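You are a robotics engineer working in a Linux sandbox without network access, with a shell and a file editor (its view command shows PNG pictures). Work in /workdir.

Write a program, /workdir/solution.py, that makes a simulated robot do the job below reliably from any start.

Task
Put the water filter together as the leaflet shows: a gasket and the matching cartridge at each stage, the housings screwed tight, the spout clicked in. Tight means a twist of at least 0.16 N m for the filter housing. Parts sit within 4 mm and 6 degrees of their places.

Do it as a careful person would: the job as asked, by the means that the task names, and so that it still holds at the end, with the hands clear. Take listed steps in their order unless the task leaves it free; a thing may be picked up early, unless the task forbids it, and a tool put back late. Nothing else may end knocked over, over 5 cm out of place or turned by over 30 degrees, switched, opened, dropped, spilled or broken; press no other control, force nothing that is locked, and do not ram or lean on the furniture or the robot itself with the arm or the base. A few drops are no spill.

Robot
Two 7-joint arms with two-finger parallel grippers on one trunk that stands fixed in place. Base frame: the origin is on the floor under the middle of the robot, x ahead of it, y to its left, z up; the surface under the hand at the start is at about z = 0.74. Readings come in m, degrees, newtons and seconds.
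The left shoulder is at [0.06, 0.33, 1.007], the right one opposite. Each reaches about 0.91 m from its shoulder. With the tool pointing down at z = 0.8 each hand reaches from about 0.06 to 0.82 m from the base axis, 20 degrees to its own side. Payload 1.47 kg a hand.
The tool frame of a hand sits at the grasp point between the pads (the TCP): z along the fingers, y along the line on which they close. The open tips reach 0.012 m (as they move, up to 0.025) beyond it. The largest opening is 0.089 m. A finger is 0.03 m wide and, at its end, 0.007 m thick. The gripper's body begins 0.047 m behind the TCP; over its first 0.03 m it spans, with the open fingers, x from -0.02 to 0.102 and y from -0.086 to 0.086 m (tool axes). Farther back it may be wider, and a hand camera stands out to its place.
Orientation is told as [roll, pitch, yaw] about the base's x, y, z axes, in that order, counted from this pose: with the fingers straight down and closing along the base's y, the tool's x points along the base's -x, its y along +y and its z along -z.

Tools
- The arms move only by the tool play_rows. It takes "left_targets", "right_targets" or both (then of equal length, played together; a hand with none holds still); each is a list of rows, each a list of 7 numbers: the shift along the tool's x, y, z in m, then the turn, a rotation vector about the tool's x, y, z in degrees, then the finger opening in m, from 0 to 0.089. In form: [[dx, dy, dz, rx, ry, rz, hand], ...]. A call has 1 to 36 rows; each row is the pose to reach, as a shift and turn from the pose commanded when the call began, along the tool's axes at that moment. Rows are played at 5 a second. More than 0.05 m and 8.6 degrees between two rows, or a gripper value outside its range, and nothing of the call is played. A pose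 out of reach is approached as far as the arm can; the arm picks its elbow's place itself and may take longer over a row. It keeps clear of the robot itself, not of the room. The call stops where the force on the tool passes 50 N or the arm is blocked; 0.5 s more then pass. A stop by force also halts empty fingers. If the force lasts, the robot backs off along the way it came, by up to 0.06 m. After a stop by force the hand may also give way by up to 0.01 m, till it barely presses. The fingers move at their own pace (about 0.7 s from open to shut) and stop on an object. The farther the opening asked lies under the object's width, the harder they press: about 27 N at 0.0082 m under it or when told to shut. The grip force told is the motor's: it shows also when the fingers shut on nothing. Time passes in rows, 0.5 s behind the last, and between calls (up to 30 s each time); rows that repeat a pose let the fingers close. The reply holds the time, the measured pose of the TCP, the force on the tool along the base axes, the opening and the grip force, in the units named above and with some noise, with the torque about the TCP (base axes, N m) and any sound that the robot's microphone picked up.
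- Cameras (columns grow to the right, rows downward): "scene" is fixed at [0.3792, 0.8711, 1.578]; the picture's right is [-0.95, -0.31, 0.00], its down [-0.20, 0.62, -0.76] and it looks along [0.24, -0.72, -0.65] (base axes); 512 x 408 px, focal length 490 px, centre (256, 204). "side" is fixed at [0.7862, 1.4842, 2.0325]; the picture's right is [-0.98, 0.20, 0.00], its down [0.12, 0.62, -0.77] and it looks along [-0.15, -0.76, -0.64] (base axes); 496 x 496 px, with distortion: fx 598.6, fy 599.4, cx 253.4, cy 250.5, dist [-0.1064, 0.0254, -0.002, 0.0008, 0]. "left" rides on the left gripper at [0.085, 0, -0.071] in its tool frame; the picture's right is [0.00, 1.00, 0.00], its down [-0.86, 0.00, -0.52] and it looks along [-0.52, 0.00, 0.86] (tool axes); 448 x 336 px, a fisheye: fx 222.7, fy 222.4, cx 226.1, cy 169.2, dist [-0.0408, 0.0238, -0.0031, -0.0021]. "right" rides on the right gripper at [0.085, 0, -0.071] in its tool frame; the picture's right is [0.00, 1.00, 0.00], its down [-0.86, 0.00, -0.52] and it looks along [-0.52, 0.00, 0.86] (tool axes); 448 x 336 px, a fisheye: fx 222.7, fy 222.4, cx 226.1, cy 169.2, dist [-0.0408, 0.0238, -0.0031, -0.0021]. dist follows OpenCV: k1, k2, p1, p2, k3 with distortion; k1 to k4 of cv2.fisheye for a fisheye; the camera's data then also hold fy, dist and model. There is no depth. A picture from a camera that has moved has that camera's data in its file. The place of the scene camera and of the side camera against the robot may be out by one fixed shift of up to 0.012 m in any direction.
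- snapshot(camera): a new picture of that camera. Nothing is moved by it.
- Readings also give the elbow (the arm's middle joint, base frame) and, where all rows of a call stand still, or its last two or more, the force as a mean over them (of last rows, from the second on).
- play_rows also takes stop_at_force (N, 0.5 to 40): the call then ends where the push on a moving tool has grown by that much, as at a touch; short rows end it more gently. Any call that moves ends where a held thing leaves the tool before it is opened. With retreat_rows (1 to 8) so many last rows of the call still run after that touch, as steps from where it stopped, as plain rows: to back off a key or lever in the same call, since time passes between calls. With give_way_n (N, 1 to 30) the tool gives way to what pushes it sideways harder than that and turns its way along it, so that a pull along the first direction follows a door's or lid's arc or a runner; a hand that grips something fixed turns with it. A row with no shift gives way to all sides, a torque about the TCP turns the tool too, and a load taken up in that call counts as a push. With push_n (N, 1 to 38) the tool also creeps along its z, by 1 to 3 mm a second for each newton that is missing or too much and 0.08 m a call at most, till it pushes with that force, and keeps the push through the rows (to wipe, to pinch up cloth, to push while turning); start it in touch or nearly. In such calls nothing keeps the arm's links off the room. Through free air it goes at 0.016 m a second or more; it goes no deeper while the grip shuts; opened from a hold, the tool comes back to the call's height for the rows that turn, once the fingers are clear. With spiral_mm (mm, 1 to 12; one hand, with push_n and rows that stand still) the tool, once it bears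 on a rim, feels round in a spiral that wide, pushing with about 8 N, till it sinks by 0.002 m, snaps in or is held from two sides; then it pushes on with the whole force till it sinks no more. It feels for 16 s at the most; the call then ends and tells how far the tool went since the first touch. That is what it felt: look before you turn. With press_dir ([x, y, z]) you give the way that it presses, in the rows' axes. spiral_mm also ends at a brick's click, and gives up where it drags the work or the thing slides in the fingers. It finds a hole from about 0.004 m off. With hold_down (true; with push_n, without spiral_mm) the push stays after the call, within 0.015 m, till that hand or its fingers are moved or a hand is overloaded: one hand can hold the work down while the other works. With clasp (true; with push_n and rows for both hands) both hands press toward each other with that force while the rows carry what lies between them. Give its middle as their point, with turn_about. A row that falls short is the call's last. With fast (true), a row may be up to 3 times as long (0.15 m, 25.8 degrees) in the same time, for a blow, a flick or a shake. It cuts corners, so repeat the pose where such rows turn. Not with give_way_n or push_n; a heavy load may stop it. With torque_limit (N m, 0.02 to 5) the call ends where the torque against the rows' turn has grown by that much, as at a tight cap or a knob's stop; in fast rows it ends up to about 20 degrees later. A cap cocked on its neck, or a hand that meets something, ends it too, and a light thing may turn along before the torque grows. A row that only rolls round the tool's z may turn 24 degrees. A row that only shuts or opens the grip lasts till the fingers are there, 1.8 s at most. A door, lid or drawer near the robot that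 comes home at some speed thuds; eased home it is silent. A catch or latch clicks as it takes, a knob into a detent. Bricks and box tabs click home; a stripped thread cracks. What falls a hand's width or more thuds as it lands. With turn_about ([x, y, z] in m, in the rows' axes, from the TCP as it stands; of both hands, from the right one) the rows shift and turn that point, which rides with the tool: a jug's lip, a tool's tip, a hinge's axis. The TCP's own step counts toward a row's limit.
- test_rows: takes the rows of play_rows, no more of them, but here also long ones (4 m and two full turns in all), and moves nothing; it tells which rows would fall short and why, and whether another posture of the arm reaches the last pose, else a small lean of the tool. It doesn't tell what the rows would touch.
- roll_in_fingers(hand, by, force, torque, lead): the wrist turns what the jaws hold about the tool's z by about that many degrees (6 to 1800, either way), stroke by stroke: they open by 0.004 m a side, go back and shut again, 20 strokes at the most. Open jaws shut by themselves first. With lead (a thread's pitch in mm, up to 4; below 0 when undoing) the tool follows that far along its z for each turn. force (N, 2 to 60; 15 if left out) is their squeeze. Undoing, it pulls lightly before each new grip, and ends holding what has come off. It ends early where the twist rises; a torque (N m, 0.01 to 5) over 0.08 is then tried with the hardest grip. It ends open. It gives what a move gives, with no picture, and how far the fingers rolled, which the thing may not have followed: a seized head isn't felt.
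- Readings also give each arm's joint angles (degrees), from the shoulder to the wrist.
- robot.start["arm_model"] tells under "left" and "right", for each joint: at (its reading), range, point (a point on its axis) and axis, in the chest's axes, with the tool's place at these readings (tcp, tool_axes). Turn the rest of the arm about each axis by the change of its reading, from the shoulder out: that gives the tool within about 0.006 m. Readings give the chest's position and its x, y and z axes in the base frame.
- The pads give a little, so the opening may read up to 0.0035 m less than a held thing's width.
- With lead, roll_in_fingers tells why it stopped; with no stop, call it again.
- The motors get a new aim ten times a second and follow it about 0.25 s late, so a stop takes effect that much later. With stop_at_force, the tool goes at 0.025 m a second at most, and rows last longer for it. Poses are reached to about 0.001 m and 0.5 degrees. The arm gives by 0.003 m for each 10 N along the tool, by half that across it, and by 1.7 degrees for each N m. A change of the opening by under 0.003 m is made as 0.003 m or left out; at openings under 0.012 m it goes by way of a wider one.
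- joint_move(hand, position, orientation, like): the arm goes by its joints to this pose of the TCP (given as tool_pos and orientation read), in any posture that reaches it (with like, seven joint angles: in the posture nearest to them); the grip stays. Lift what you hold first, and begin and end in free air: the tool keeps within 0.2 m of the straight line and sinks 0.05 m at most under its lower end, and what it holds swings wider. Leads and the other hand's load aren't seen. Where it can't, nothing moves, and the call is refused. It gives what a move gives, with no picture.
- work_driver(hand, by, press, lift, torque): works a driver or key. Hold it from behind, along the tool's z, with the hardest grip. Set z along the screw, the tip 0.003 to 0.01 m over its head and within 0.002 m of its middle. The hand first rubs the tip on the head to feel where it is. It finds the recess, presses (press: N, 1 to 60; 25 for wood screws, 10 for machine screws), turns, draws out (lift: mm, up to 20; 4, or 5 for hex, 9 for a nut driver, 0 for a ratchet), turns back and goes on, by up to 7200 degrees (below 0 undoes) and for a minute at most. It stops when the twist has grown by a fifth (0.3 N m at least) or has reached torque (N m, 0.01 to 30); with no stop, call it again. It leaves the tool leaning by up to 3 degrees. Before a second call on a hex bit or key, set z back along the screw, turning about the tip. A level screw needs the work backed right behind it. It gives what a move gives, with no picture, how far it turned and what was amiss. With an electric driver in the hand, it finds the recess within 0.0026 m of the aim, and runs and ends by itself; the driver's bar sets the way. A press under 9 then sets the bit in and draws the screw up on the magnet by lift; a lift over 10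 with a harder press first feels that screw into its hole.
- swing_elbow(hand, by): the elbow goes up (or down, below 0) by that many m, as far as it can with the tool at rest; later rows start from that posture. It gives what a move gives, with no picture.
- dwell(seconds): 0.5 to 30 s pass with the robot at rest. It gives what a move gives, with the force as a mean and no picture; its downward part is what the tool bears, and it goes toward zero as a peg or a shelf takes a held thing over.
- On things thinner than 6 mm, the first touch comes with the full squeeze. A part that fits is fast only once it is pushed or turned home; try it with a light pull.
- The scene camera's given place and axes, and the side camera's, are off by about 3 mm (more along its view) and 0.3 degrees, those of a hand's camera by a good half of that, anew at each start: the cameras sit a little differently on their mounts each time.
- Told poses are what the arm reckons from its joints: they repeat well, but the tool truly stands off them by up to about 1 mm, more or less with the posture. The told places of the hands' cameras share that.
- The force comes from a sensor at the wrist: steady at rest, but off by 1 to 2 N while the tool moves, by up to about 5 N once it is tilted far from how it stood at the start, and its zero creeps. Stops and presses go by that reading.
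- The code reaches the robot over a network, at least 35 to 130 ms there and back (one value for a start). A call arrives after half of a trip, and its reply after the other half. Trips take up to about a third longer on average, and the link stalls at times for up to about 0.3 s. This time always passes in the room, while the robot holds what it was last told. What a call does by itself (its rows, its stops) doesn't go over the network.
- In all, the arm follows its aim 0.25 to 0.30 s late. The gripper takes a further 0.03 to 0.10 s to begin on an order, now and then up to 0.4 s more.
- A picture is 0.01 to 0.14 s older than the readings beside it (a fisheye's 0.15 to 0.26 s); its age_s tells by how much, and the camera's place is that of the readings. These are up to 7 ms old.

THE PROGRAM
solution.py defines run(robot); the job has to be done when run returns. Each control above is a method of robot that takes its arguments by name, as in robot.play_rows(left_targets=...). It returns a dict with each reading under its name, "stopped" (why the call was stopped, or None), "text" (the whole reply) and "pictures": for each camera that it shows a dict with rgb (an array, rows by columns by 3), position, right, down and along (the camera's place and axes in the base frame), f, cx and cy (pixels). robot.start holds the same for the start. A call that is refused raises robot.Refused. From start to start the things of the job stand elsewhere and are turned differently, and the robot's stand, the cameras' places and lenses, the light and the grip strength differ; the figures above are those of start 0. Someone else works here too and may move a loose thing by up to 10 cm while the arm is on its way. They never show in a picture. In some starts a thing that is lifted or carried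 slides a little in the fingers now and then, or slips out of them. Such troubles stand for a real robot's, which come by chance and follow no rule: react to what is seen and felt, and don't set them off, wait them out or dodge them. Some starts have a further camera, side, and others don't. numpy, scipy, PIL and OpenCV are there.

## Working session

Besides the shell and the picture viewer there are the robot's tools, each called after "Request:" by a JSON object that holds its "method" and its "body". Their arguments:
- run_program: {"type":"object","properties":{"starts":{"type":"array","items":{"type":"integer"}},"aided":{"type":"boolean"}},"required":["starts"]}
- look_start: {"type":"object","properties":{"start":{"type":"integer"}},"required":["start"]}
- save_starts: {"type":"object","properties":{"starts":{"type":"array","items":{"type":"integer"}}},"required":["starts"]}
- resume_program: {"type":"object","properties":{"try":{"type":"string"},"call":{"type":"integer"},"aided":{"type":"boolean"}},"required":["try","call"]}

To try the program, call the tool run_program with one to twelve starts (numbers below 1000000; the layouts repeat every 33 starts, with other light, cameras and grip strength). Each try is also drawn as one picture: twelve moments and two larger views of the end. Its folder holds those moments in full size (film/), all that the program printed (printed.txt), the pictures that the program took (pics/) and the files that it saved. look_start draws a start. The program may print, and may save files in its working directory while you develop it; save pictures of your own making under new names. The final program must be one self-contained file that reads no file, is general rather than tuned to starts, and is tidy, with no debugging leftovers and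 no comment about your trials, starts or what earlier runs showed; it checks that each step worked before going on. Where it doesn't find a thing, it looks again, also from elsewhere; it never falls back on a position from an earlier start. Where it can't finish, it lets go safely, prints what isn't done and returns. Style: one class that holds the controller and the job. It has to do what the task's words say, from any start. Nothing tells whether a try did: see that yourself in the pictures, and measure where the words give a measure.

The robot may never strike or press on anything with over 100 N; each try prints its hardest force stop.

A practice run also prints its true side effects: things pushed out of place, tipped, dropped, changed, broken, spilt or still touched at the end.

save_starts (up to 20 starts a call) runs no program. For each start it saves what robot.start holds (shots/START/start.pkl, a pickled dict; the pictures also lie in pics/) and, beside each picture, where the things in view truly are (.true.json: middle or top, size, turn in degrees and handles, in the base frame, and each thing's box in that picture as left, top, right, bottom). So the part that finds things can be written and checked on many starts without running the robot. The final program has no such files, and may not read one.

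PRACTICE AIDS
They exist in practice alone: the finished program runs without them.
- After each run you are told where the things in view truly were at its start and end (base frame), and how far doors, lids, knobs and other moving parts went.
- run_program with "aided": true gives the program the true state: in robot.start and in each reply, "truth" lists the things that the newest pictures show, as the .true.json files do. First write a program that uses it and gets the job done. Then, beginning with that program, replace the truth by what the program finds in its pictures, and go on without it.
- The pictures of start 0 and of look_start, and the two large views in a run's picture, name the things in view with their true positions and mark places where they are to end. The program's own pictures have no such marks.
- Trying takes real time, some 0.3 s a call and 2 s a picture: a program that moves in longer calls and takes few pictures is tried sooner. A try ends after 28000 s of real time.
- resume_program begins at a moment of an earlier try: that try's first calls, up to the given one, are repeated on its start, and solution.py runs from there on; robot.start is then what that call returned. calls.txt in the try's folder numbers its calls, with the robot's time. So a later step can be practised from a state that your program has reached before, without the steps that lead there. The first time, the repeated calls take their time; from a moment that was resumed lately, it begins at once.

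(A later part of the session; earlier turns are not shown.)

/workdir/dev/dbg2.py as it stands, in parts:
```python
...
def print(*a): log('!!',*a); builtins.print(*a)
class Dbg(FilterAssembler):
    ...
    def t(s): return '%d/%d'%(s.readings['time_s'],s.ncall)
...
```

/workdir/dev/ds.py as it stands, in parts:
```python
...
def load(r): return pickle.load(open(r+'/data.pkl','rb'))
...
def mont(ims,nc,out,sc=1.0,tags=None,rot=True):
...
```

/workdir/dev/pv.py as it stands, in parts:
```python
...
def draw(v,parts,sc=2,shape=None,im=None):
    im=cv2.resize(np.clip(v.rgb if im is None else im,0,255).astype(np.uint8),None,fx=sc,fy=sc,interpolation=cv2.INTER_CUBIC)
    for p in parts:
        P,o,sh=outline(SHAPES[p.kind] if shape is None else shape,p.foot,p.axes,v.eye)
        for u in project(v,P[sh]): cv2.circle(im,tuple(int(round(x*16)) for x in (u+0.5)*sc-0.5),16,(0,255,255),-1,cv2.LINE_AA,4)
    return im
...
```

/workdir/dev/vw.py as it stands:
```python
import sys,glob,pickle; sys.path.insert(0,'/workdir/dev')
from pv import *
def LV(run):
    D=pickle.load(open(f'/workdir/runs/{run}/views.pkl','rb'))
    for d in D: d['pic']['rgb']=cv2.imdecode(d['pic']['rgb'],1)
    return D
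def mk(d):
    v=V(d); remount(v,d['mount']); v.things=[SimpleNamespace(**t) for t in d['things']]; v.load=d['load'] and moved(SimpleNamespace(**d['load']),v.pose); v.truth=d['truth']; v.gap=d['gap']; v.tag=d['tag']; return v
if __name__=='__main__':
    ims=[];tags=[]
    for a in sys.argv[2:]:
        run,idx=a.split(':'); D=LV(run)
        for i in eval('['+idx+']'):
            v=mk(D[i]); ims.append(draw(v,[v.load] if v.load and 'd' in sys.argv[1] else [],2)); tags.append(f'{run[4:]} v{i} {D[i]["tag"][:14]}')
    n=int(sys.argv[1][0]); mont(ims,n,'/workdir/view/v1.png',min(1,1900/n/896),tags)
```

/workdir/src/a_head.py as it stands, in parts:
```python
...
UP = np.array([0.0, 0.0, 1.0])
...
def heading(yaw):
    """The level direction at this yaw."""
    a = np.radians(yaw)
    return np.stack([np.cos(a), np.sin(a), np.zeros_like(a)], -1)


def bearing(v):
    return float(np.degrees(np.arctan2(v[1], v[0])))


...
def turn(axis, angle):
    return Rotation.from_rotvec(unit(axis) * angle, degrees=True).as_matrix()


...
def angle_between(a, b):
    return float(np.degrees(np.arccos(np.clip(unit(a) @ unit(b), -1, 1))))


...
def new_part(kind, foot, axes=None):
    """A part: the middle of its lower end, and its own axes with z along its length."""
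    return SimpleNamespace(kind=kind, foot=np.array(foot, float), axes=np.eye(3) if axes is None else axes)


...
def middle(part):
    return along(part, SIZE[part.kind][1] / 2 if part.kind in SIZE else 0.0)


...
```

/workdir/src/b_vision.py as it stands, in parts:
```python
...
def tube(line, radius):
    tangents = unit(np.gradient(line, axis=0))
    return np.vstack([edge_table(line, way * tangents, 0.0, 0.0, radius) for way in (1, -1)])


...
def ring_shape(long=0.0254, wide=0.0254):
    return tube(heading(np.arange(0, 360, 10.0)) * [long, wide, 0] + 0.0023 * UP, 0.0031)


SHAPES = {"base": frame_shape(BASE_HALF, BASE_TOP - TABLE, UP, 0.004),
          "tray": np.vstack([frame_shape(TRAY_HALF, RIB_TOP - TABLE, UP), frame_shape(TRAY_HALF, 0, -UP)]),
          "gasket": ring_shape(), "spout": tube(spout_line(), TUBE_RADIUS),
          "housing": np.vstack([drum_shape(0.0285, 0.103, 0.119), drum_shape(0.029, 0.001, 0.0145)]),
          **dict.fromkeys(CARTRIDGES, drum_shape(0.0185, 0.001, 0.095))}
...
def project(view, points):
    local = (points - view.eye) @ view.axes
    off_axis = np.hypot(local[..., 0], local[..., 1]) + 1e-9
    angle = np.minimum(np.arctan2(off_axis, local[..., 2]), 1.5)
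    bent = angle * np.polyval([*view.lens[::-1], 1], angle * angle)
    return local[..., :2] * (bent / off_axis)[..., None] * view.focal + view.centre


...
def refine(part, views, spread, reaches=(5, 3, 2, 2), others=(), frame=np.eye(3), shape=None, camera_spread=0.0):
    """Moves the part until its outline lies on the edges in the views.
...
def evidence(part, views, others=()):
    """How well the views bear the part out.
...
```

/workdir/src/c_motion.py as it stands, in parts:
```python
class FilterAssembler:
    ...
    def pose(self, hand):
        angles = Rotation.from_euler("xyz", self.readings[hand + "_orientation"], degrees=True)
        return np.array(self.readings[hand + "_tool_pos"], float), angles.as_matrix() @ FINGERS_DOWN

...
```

View /workdir/view/v1.png

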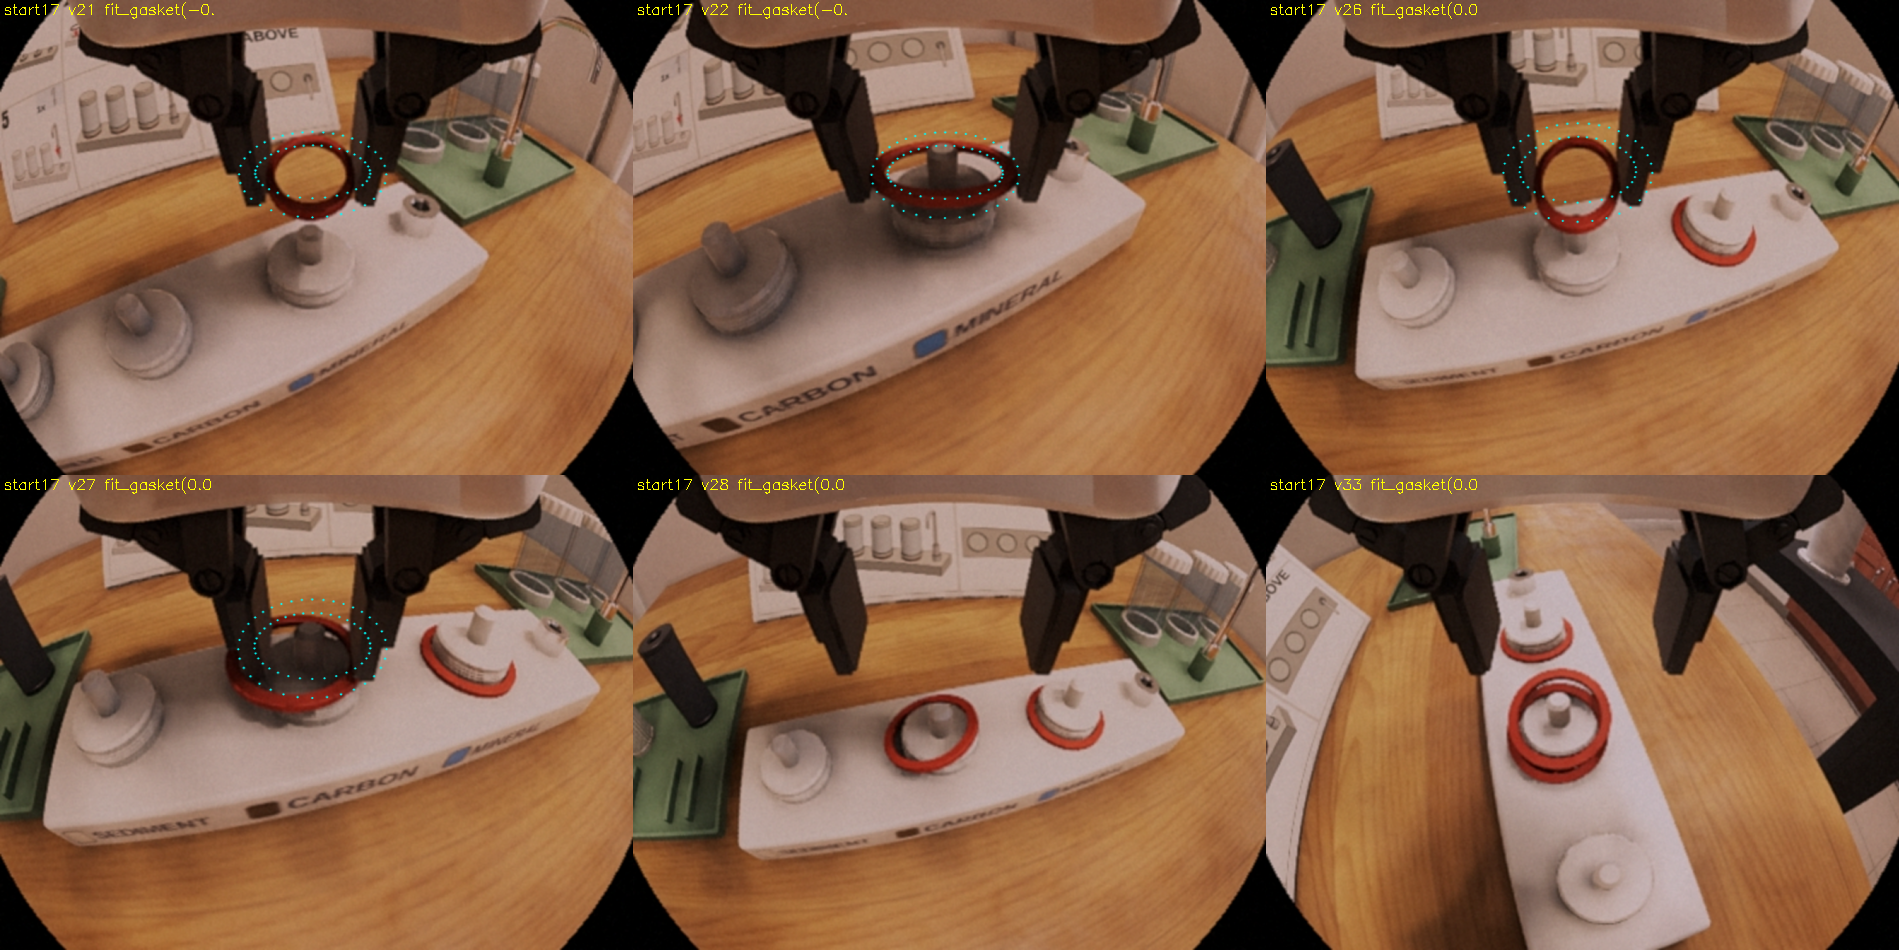

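```bash
cd /workdir && cat > dev/g1.py <<'E'
from vw import *
for run in sorted(glob.glob('/workdir/runs/'+sys.argv[1]+'*')):
    run=run.split('/')[-1]; D=LV(run)
    for i,d in enumerate(D):
        if d['load'] and d['load']['kind']=='gasket':
            v=mk(d); best=[]
            sh=ring_shape(0.0297,v.gap/2-0.003) if v.gap<0.045 else SHAPES['gasket']
            for tilt in (-30,-15,0,15,30):
                p=new_part('gasket',v.load.foot,turn(v.pose[1][:,1],tilt)@turn(UP,bearing(v.pose[1][:,1])-90)); S0=SHAPES['gasket']; SHAPES['gasket']=sh
                refine(p,[v],(.004,.0005,.003,1,8,.5),(8,5,3,2),frame=v.pose[1]); best.append((evidence(p,[v])[1],p)); SHAPES['gasket']=S0
            e,p=max(best,key=lambda b:b[0]); t=min((t for t in v.truth if 'gasket' in t['name']),key=lambda t:np.linalg.norm(t['centre']-v.pose[0]),default=None)
            n=p.axes[:,2]; h=np.cross(v.pose[1][:,1],UP)
            print(run,i,'gap',v.gap,'lean %d'%angle_between(v.pose[1][:,2],-UP),'sup %.2f'%e,'fit in tool',((middle(p)-v.pose[0])@v.pose[1]*1000).round(1),'tilt %.0f'%np.degrees(np.arcsin(n@h)),'| truth',t and ((t['centre']-v.pose[0])@v.pose[1]*1000).round(1),t and t['tilt'])
E
python3 dev/g1.py 022; for r in 003 004 005 006 007 008 009 010 011; do for d in runs/${r}_*; do echo == $d; grep -h "gap" $d/printed.txt $d/log.txt 2>/dev/null | head -0; done; done | tr '\n' ' '; cat dev/exp2.py dev/exp3.py | cut -c1-220
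```

```text
022_start0 21 gap 0.0328 lean 7 sup 0.54 fit in tool [-0.1  0.1 18.5] tilt 6 | truth [-1.1  0.5 19.1] 0
022_start0 22 gap 0.0548 lean 7 sup 0.88 fit in tool [-0.4  0.1 16.1] tilt -3 | truth [-0.9  0.3 15.2] 2
022_start0 26 gap 0.0328 lean 0 sup 0.54 fit in tool [-1.2  0.1 18. ] tilt 8 | truth [-1.  -0.3 17.8] 0
022_start0 27 gap 0.0548 lean 0 sup 0.97 fit in tool [-0.7  0.  16.1] tilt -0 | truth [-1.2  0.1 14.9] 0
022_start17 21 gap 0.0326 lean 14 sup 0.40 fit in tool [-4.5  0.1 18.1] tilt 15 | truth [-0.4  0.3 20.6] 0
022_start17 22 gap 0.055 lean 14 sup 0.68 fit in tool [ 0.3  0.5 19.1] tilt 8 | truth [-0.5  0.4 19. ] 9
022_start17 26 gap 0.0333 lean 8 sup 0.52 fit in tool [-0.9  0.  17.6] tilt 19 | truth [-0.3 -0.5 25.1] 1
022_start17 27 gap 0.032 lean 8 sup 0.26 fit in tool [-2.5  0.1 17.8] tilt 26 | truth [-1.7  6.7 28. ] 1
022_start17 31 gap 0.0333 lean 8 sup 0.44 fit in tool [-0.1  0.  17.6] tilt 6 | truth [ 0.   0.  17.7] 0
022_start17 32 gap 0.0547 lean 8 sup 0.67 fit in tool [ 0.   0.  15.5] tilt -4 | truth [ 0.8 -0.1 14.9] 2
022_start2 21 gap 0.0328 lean 0 sup 0.54 fit in tool [-0.1 -0.2 18. ] tilt 9 | truth [-0.3  0.3 19.3] 0
022_start2 22 gap 0.0548 lean 0 sup 0.95 fit in tool [-0.1 -0.1 16.1] tilt -1 | truth [ 0.3  1.  16.4] 0
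022_start2 26 gap 0.0328 lean 0 sup 0.56 fit in tool [-0.8 -0.1 18.5] tilt 8 | truth [-0.2  0.5 19.5] 0
022_start2 27 gap 0.0548 lean 0 sup 0.95 fit in tool [-0.1 -0.2 15.7] tilt -0 | truth [ 0.3  0.1 16.2] 0
022_start2 31 gap 0.0328 lean 0 sup 0.56 fit in tool [-1.6  0.  17.8] tilt 8 | truth [ 0.3  0.4 18.6] 0
022_start2 32 gap 0.0548 lean 0 sup 0.80 fit in tool [-0.3  0.  15.3] tilt 0 | truth [ 0.3  0.4 15.9] 0
022_start30 21 gap 0.0328 lean 8 sup 0.41 fit in tool [-3.8  0.  16.1] tilt 15 | truth [-0.7 -0.6 20.2] 0
022_start30 22 gap 0.0548 lean 8 sup 0.80 fit in tool [-1.5 -0.5 15.6] tilt -2 | truth [-1.  -0.5 15.4] 2
022_start30 26 gap 0.0332 lean 0 sup 0.56 fit in tool [-1.1 -0.3 18.6] tilt 7 | truth [ 0.7 -0.3 18.8] 0
022_start30 27 gap 0.0548 lean 0 sup 0.90 fit in tool [ 0.6 -0.6 15.6] tilt -0 | truth [ 0.9 -0.4 15.5] 0
022_start30 31 gap 0.0332 lean 0 sup 0.44 fit in tool [ 0.5 -0.3 17.4] tilt 9 | truth [-0.3 -0.1 20.7] 0
022_start30 32 gap 0.0548 lean 0 sup 0.71 fit in tool [-0.4 -0.8 15.9] tilt -0 | truth [-0.5 -0.1 16.1] 0
== runs/003_start0 == runs/004_start0 == runs/005_start0 == runs/006_start0 == runs/006_start1 == runs/007_start0 == runs/008_start0 == runs/008_start6 == runs/009_start0 == runs/009_start6 == runs/010_start0 == runs/010_start17 == runs/011_start0 == runs/011_start6 def run(robot):
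    c=Ctl(robot); h='left'
    c.move(h,[0.54,0.25,0.80],yawR(-5)); c.show(h,'moved')
    for i in range(2):
        c.take(robot.dwell(seconds=0.5)); c.show(h,'dwell')
    for g in (0.089,0.07,0.055,0.035,0.012,0.0):
        c.move(h,[0.54,0.25,0.775],yawR(-5),grip=g,hold=3); c.show(h,'up')
        c.snap(h,'f%d'%(g*1000))
        c.move(h,[0.54,0.25,0.745],stop_at_force=3,step=0.002); c.show(h,'touch')
    c.move(h,[0.54,0.25,0.85],grip=0.066)
    c.fine(h,[0.675,0.322,0.80],yawR(0)); c.show(h,'above')
    c.snap(h,'g0'); print(c.tr('gasket'))
    c.fine(h,[0.675,0.322,0.773]); c.show(h,'down')
    c.snap(h,'g1')
    for g in (0.058,0.055,0.052,0.049):
        c.move(h,grip=g,hold=3); c.show(h,'grip %g'%g); c.snap(h,'gg%d'%(g*1000)); print(c.tr('gasket'))
    c.rel(h,[0,0,0.07]); c.show(h,'lift'); c.snap(h,'g2'); print(c.tr('gasket'))
    c.fine(h,[0.645,0.106,0.83]); c.show(h,'over'); c.snap(h,'g3'); print(c.tr('gasket'))
    c.fine(h,[0.645,0.106,0.812]); c.show(h,'over'); c.snap(h,'g4'); print(c.tr('gasket'))
    c.move(h,[0.645,0.106,0.785],stop_at_force=3,step=0.002); c.show(h,'touch'); c.snap(h,'g5'); print(c.tr('gasket'))
    c.move(h,grip=0.066,hold=2); c.show(h,'open')
    c.rel(h,[0,0,0.04]); c.snap(h,'g6'); print(c.tr('gasket'))
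def run(robot):
    c=Ctl(robot); h='left'
    def near(): 
        p=c.pose(h)[0]; g=min(c.tr('gasket'),key=lambda t:np.linalg.norm(np.array(t[0])-p)); return np.round(np.array(g[0])-p,4),g[1:]
    c.move(h,[0.60,0.25,0.85],yawR(-5),grip=0.066); c.show(h,'moved')
    rng=np.random.default_rng(0)
    for i in range(14):
        d=rng.normal(size=3)*[0.01,0.002,0.0005,0.0005,0.0005,0.0002,0.0][i%7]
        c.rel(h,d,hold=1); p,R=c.pose(h); print('d',np.round(d*1000,1),'err',np.round((p-c.cmd[h][0])*1000,1),np.round(Rot.from_matrix(R@c.cmd[h][1].T).as_rotvec(degrees=True),2),c.last['left_joint angles'])
    for (x,y),g in (((0.675,0.322),0.049),((0.667,0.41),0.043),((0.684,0.235),0.036)):
        c.move(h,[x,y,0.80],grip=0.066); c.move(h,[x,y,0.770]); c.move(h,grip=g,hold=3); c.show(h,'grip')
        c.snap(h,'g%d_0'%(g*1000)); print(near())
        c.rel(h,[0,0,0.012]); c.snap(h,'g%d_1'%(g*1000));print(near())
        for k in range(3):
            c.take(robot.dwell(seconds=2)); c.snap(h,'g%d_2'%(g*1000)); print(near(),c.last['left_finger_force'],c.last['left_finger_gap'])
        c.rel(h,[0,0,-0.012]); c.move(h,grip=0.066,hold=3); c.snap(h,'g%d_3'%(g*1000)); print('rel',near()); c.rel(h,[0,0,0.03])
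    c.snap(h,'w0'); g=min(c.tr('gasket'),key=lambda t:abs(t[0][1]-0.322))[0]
    c.move(h,[g[0],g[1]+0.025,0.80],grip=0.02); c.move(h,[g[0],g[1]+0.025,0.777]); c.snap(h,'w1')
    c.move(h,grip=0.0,hold=3); c.show(h,'wall'); c.snap(h,'w2'); print(near())
    c.rel(h,[0,0,0.03]); c.snap(h,'w3'); print(near())
    for k in range(3):
        c.take(robot.dwell(seconds=2)); c.snap(h,'w4'); print(near(),c.last['left_finger_force'],c.last['left_finger_gap'])
```

```bash
cd /workdir && python3 - <<'E'
import sys; sys.path.insert(0,'dev')
from vw import *
D=LV('022_start0')
for i in (31,32,33,40,60):
    v=mk(D[i]); t=min((t for t in v.truth if 'gasket' in t['name']),key=lambda t:np.linalg.norm(t['centre']-v.pose[0])); print(i,D[i]['t'],v.gap,((t['centre']-v.pose[0])@v.pose[1]*1000).round(1),t['tilt'],angle_between(v.pose[1][:,2],-UP))
E
python3 dev/vw.py 3 022_start0:30,31,26; cat runs/004_start0/printed.txt | cut -c1-170 | tail -42; cat dev/exp4.py | cut -c1-200
```

```text
31 186/141 0.0332 [-0.6  0.4 20.1] 8 8.202421992284055
32 188/144 0.0332 [-1.6  0.  19.8] 8 7.900628871298529
33 191/147 0.0332 [-0.8 -0.6 19.4] 8 7.900000000825904
40 220/172 0.0328 [-1.3 -0.2 20.2] 8 8.100613143723594
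60 290/239 0.0888 [251.8 -80.7 204. ] 0 8.000620909864768
moved l t 3.5 p [0.5404, 0.2501, 0.8004] [0.0, 0.2, -4.8] F [0.3, 0.0, -0.1] T [0.0, 0.02, 0.0] gap 0.0888 0.0 stop None 
dwell l t 4.6 p [0.5399, 0.2498, 0.7999] [-0.1, 0.1, -4.9] F [0.2, 0.0, -0.1] T [0.0, 0.04, 0.01] gap 0.0888 0.1 stop None 
dwell l t 5.7 p [0.5399, 0.2498, 0.8] [-0.1, 0.1, -4.9] F [0.2, -0.1, 0.0] T [0.01, 0.03, 0.0] gap 0.0888 0.0 stop None 
up l t 7.2 p [0.5395, 0.2499, 0.7749] [-0.1, 0.1, -4.9] F [-0.4, -0.1, -0.1] T [0.02, -0.06, 0.0] gap 0.0888 0.0 stop None 
touch l t 10.9 p [0.5401, 0.25, 0.7524] [-0.1, 0.1, -4.9] F [-0.1, -0.3, 0.2] T [0.03, 0.01, 0.01] gap 0.0888 0.2 stop stopped in row 14 (left hand): the force on the too
up l t 12.4 p [0.5394, 0.2503, 0.7749] [-0.1, 0.1, -4.9] F [0.0, 0.0, 0.0] T [0.0, 0.01, 0.0] gap 0.07 0.1 stop None 
touch l t 15.3 p [0.5398, 0.2501, 0.7589] [0.0, 0.1, -4.9] F [0.1, -0.5, 0.1] T [0.05, 0.02, 0.0] gap 0.07 0.1 stop stopped in row 11 (left hand): the force on the tool c
up l t 16.8 p [0.5399, 0.25, 0.775] [0.1, -0.3, -4.9] F [0.0, -0.1, -0.5] T [0.02, 0.01, 0.0] gap 0.0548 0.1 stop None 
touch l t 19.3 p [0.5398, 0.2499, 0.7621] [0.1, -0.3, -5.4] F [0.0, -0.1, 0.2] T [0.04, 0.0, 0.0] gap 0.0548 0.1 stop stopped in row 9 (left hand): the force on the tool 
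up l t 20.8 p [0.5404, 0.2499, 0.7748] [-0.1, 0.1, -4.9] F [0.1, -0.1, -0.2] T [0.02, 0.01, 0.0] gap 0.0348 0.0 stop None 
touch l t 23.1 p [0.5402, 0.2503, 0.7649] [0.0, 0.2, -4.9] F [-0.3, -0.3, 0.4] T [0.06, -0.02, 0.01] gap 0.0348 0.3 stop stopped in row 8 (left hand): the force on the to
up l t 24.6 p [0.54, 0.2493, 0.7743] [0.0, 0.1, -4.9] F [-0.2, -0.2, -0.7] T [0.02, -0.03, 0.0] gap 0.012 0.1 stop None 
touch l t 26.8 p [0.5401, 0.249, 0.7652] [0.0, 0.1, -4.9] F [0.1, -0.1, 0.6] T [0.02, 0.03, 0.0] gap 0.012 0.2 stop stopped in row 7 (left hand): the force on the tool ch
up l t 28.3 p [0.5401, 0.2504, 0.7746] [0.2, -0.2, -4.9] F [0.0, -0.1, -0.4] T [0.02, 0.0, 0.0] gap 0.0 22.2 stop None 
touch l t 30.7 p [0.5403, 0.2506, 0.7644] [0.2, -0.2, -4.9] F [0.1, -0.1, 0.3] T [0.0, 0.03, 0.0] gap 0.0 22.2 stop stopped in row 8 (left hand): the force on the tool ch
above l t 37.1 p [0.675, 0.3218, 0.8001] [0.4, -0.3, -0.2] F [0.6, 0.1, -0.3] T [-0.02, 0.1, 0.0] gap 0.066 0.0 stop None 
[([0.667, 0.41, 0.755], -85.0, 0, [0.055, 0.055, 0.004]), ([0.675, 0.322, 0.755], -85.0, 0, [0.055, 0.055, 0.004]), ([0.684, 0.235, 0.755], -85.0, 0, [0.055, 0.055, 0.004
down l t 41.6 p [0.6744, 0.3223, 0.7721] [-0.3, 0.0, -0.2] F [-0.1, 0.1, -0.1] T [-0.01, -0.01, 0.0] gap 0.066 0.0 stop None 
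grip 0.058 l t 43.4 p [0.6744, 0.3224, 0.772] [-0.2, 0.0, -0.2] F [0.2, -0.1, 0.0] T [0.02, 0.03, 0.0] gap 0.058 0.0 stop None 
[([0.667, 0.41, 0.755], -85.0, 0, [0.055, 0.055, 0.004]), ([0.675, 0.322, 0.755], -85.0, 0, [0.055, 0.055, 0.004]), ([0.684, 0.235, 0.755], -85.0, 0, [0.055, 0.055, 0.004
grip 0.055 l t 45.1 p [0.6744, 0.3224, 0.7721] [-0.2, 0.0, -0.2] F [-0.1, 0.1, 0.1] T [-0.02, -0.01, 0.0] gap 0.0556 0.9 stop None 
[([0.667, 0.41, 0.755], -85.0, 0, [0.055, 0.055, 0.004]), ([0.675, 0.323, 0.755], -85.0, 0, [0.055, 0.055, 0.004]), ([0.684, 0.235, 0.755], -85.0, 0, [0.055, 0.055, 0.004
grip 0.052 l t 47.3 p [0.6744, 0.3224, 0.7722] [-0.2, 0.0, -0.2] F [0.0, 0.1, 0.3] T [-0.02, -0.01, 0.0] gap 0.0516 0.5 stop None 
[([0.667, 0.41, 0.755], -85.0, 0, [0.055, 0.055, 0.004]), ([0.675, 0.323, 0.755], -85.0, 0, [0.055, 0.055, 0.004]), ([0.684, 0.235, 0.755], -85.0, 0, [0.055, 0.055, 0.004
grip 0.049 l t 49.1 p [0.6744, 0.3224, 0.7722] [-0.2, 0.0, -0.2] F [-0.3, 0.2, 0.3] T [-0.03, -0.03, 0.0] gap 0.0488 0.8 stop None 
[([0.667, 0.41, 0.755], -85.0, 0, [0.055, 0.055, 0.004]), ([0.675, 0.323, 0.755], -85.0, 0, [0.055, 0.055, 0.004]), ([0.684, 0.235, 0.755], -85.0, 0, [0.055, 0.055, 0.004
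lift l t 50.4 p [0.674, 0.3222, 0.8418] [-0.2, 0.1, -0.2] F [-0.3, -0.2, -0.6] T [0.05, -0.03, 0.0] gap 0.0492 1.4 stop None 
[([0.667, 0.41, 0.755], -85.0, 0, [0.055, 0.055, 0.004]), ([0.675, 0.322, 0.82], -85.0, 0, [0.055, 0.055, 0.004]), ([0.684, 0.235, 0.755], -85.0, 0, [0.055, 0.055, 0.004]
over l t 56.1 p [0.6447, 0.1055, 0.8305] [0.4, 0.1, 0.4] F [0.2, 0.0, -0.2] T [0.0, 0.03, 0.0] gap 0.0484 0.1 stop None 
[([0.667, 0.41, 0.755], -85.0, 0, [0.055, 0.055, 0.004]), ([0.675, 0.321, 0.755], -86.0, 0, [0.055, 0.055, 0.004]), ([0.684, 0.235, 0.755], -85.0, 0, [0.055, 0.055, 0.004
over l t 60.5 p [0.6452, 0.1061, 0.8121] [-0.2, 0.4, -0.1] F [0.0, -0.1, -0.1] T [0.02, 0.01, 0.0] gap 0.0484 0.1 stop None 
[([0.667, 0.41, 0.755], -85.0, 0, [0.055, 0.055, 0.004]), ([0.675, 0.321, 0.755], -86.0, 0, [0.055, 0.055, 0.004]), ([0.684, 0.235, 0.755], -85.0, 0, [0.055, 0.055, 0.004
touch l t 63.4 p [0.6459, 0.1055, 0.7963] [-0.2, 0.4, -0.1] F [-0.1, -0.2, 0.3] T [0.04, 0.0, 0.01] gap 0.0484 0.1 stop stopped in row 10 (left hand): the force on the to
[([0.667, 0.41, 0.755], -85.0, 0, [0.055, 0.055, 0.004]), ([0.675, 0.321, 0.755], -86.0, 0, [0.055, 0.055, 0.004]), ([0.684, 0.235, 0.755], -85.0, 0, [0.055, 0.055, 0.004
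open l t 65.0 p [0.6459, 0.1055, 0.7963] [-0.2, 0.4, -0.1] F [0.0, 0.0, 0.2] T [0.0, 0.0, 0.0] gap 0.0656 0.0 stop None 
[([0.667, 0.41, 0.755], -85.0, 0, [0.055, 0.055, 0.004]), ([0.675, 0.321, 0.755], -86.0, 0, [0.055, 0.055, 0.004]), ([0.684, 0.235, 0.755], -85.0, 0, [0.055, 0.055, 0.004
def run(robot):
    c=Ctl(robot); h='left'
    def near(): 
        p=c.pose(h)[0]; g=min(c.tr('gasket'),key=lambda t:np.linalg.norm(np.array(t[0])-p)); return np.round(np.array(g[0])-p,4),g
    by=c.tr('base')[0][0][1]
    G=sorted(c.tr('gasket'),key=lambda t:t[0][1])
    for i,(g,off,gr) in enumerate(zip(G,((0,0),(0.0015,0),(0,0.0015)),(0.036,0.040,0.032))):
        x,y,_=g[0]; yaw=g[1]+90
        c.move(h,[x,y,0.85],yawR(yaw),grip=0.063); c.move(h,[x,y,0.80]); c.move(h,[x,y,0.7735]); c.show(h,'down'); c.move(h,grip=gr,hold=3); c.show(h,'grip')
        c.snap(h,'g%d_0'%i); print(near())
        c.rel(h,[0,0,0.07]); c.snap(h,'g%d_1'%i);print(near())
        bx,byy=0.645+off[0],by+0.118-0.088*i+off[1]
        c.move(h,[bx,byy,0.845],yawR(0)); c.snap(h,'g%d_2'%i);print(near())
        c.move(h,[bx,byy,0.818])
        c.move(h,[bx,byy,0.80],stop_at_force=2,step=0.002); c.show(h,'touch'); c.snap(h,'g%d_3'%i);print(near())
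        c.move(h,grip=0.062,hold=3); c.snap(h,'g%d_4'%i); print('rel',near()); c.rel(h,[0,0,0.04]); c.snap(h,'g%d_5'%i); print('up',near())
```

View /workdir/view/v1.png

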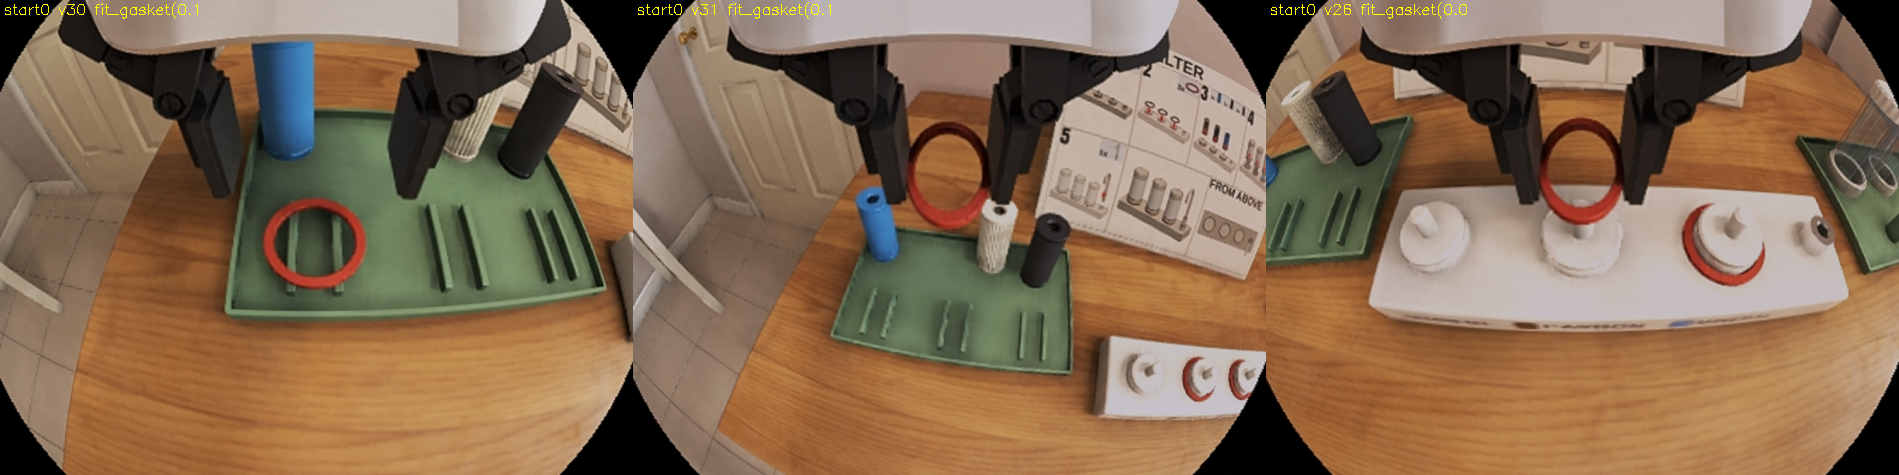

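View /workdir/runs/022_start2/film.png

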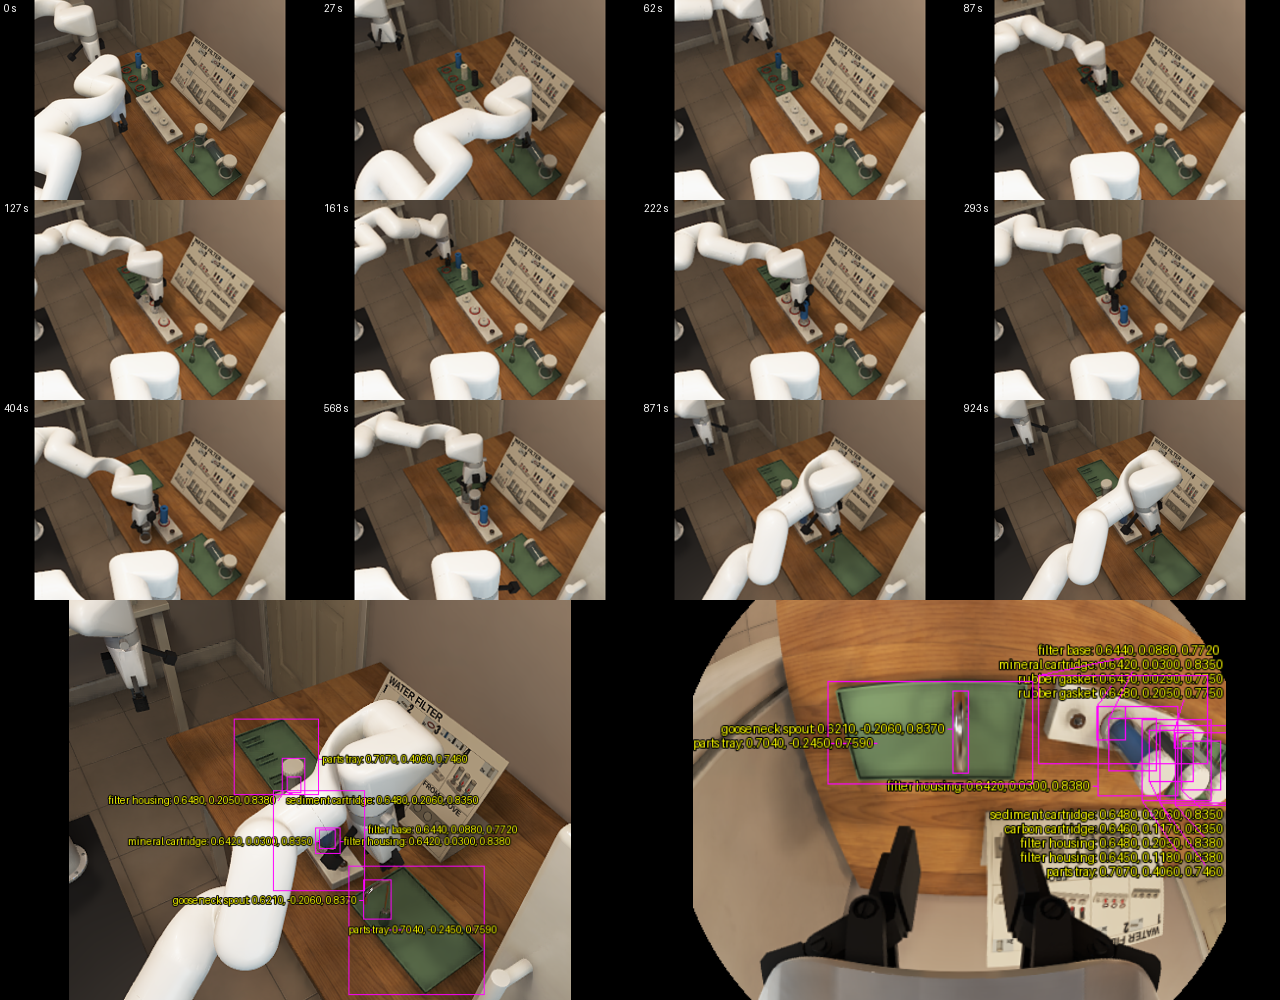

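```bash
cd /workdir && cat > dev/g2.py <<'E'
from vw import *
VS=[]
for run in sorted(glob.glob('/workdir/runs/022*')):
    run=run.split('/')[-1]; D=LV(run)
    for i,d in enumerate(D):
        if d['load'] and d['load']['kind']=='gasket' and d['gap']<0.04 and (run,i)!=('022_start17',27): VS.append(mk(d))
def fit(v,sh):
    SHAPES['gasket']=sh; best=[]
    for dz in (0,0.004):
        p=new_part('gasket',v.load.foot+dz*v.pose[1][:,2],turn(UP,bearing(v.pose[1][:,1])-90))
        refine(p,[v],(.002,.0005,.004,.3,.5,.5),(5,3,2,2),frame=v.pose[1]); best.append((evidence(p,[v])[1],p))
    e,p=max(best,key=lambda b:b[0]); t=min((t for t in v.truth if 'gasket' in t['name']),key=lambda t:np.linalg.norm(t['centre']-v.pose[0]))
    return np.r_[e,(middle(p)-t['centre'])@v.pose[1]*1000],p
def oval(a,b,ra,rb):
    ang=np.arange(0,360,10.0); sh=tube(heading(ang)*[a,b,0]+0.0023*UP,0.003); sh[:,12]=np.tile(np.hypot(ra*np.cos(np.radians(ang)),rb*np.sin(np.radians(ang))),2); return sh
for a,b,ra,rb in eval(sys.argv[1]):
    R=np.array([fit(v,oval(a,b,ra,rb))[0] for v in VS]); print(a,b,ra,rb,R.mean(0),R.std(0))
print(R)
ims=[]
for v in VS:
    p=fit(v,oval(a,b,ra,rb))[1]; u=(project(v,middle(p))*3).astype(int); ims.append(draw(v,[p],3)[u[1]-150:u[1]+150,u[0]-150:u[0]+150])
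mont(ims,6,'/workdir/view/v1.png')
E
python3 dev/g2.py "[(a,b,.003,rb) for a in (.030,.032,.034,.036) for b in (.0135,.0148) for rb in (.002,.003)]+[(.034,.0148,.003,.002)]"
```

```text
0.03 0.0135 0.003 0.002 [ 0.28   0.255 -0.029  1.644] [0.023 0.627 0.354 2.617]
0.03 0.0135 0.003 0.003 [ 0.285  0.34  -0.042  1.064] [0.023 0.705 0.377 2.866]
0.03 0.0148 0.003 0.002 [ 0.374  0.539 -0.05   2.368] [0.044 0.647 0.365 0.627]
0.03 0.0148 0.003 0.003 [ 0.319  0.778 -0.041  1.592] [0.042 0.529 0.366 2.529]
0.032 0.0135 0.003 0.002 [ 0.242  0.795 -0.038  2.475] [0.023 0.535 0.393 3.606]
0.032 0.0135 0.003 0.003 [ 0.246  0.853 -0.048  2.45 ] [0.03  0.592 0.392 3.52 ]
0.032 0.0148 0.003 0.002 [ 0.311  0.826 -0.025  2.605] [0.03  0.738 0.401 2.829]
0.032 0.0148 0.003 0.003 [ 0.289  0.859 -0.043  2.579] [0.034 0.591 0.364 3.662]
0.034 0.0135 0.003 0.002 [ 0.249  0.755 -0.022  3.587] [0.043 0.813 0.364 4.529]
0.034 0.0135 0.003 0.003 [ 0.233  0.662 -0.039  3.724] [0.029 0.708 0.393 4.561]
0.034 0.0148 0.003 0.002 [ 0.29   1.031 -0.034  3.303] [0.037 0.744 0.387 4.284]
0.034 0.0148 0.003 0.003 [ 0.291  0.82  -0.033  3.584] [0.041 0.885 0.391 4.338]
0.036 0.0135 0.003 0.002 [ 0.191  0.835 -0.039  4.881] [0.029 0.95  0.4   4.415]
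0.036 0.0135 0.003 0.003 [ 0.178  0.755 -0.021  4.775] [0.02  0.983 0.39  4.347]
0.036 0.0148 0.003 0.002 [ 0.233  0.996 -0.041  4.577] [0.02  1.032 0.379 4.802]
0.036 0.0148 0.003 0.003 [ 0.257  0.874 -0.08   4.901] [0.028 1.243 0.373 4.222]
0.034 0.0148 0.003 0.002 [ 0.29   1.031 -0.034  3.303] [0.037 0.744 0.387 4.284]
[[  0.32    1.927  -0.489   4.998]
 [  0.262   1.952   0.301   5.194]
 [  0.329   1.271  -0.363   3.848]
 [  0.354  -0.436   0.614 -10.017]
 [  0.268   0.106  -0.041   5.654]
 [  0.258   1.76   -0.299   5.031]
 [  0.246   0.872  -0.504   5.453]
 [  0.282   0.688  -0.416   4.428]
 [  0.342   1.673   0.47    2.745]
 [  0.254   0.496   0.267   4.731]
 [  0.279   1.029   0.086   4.268]]
```

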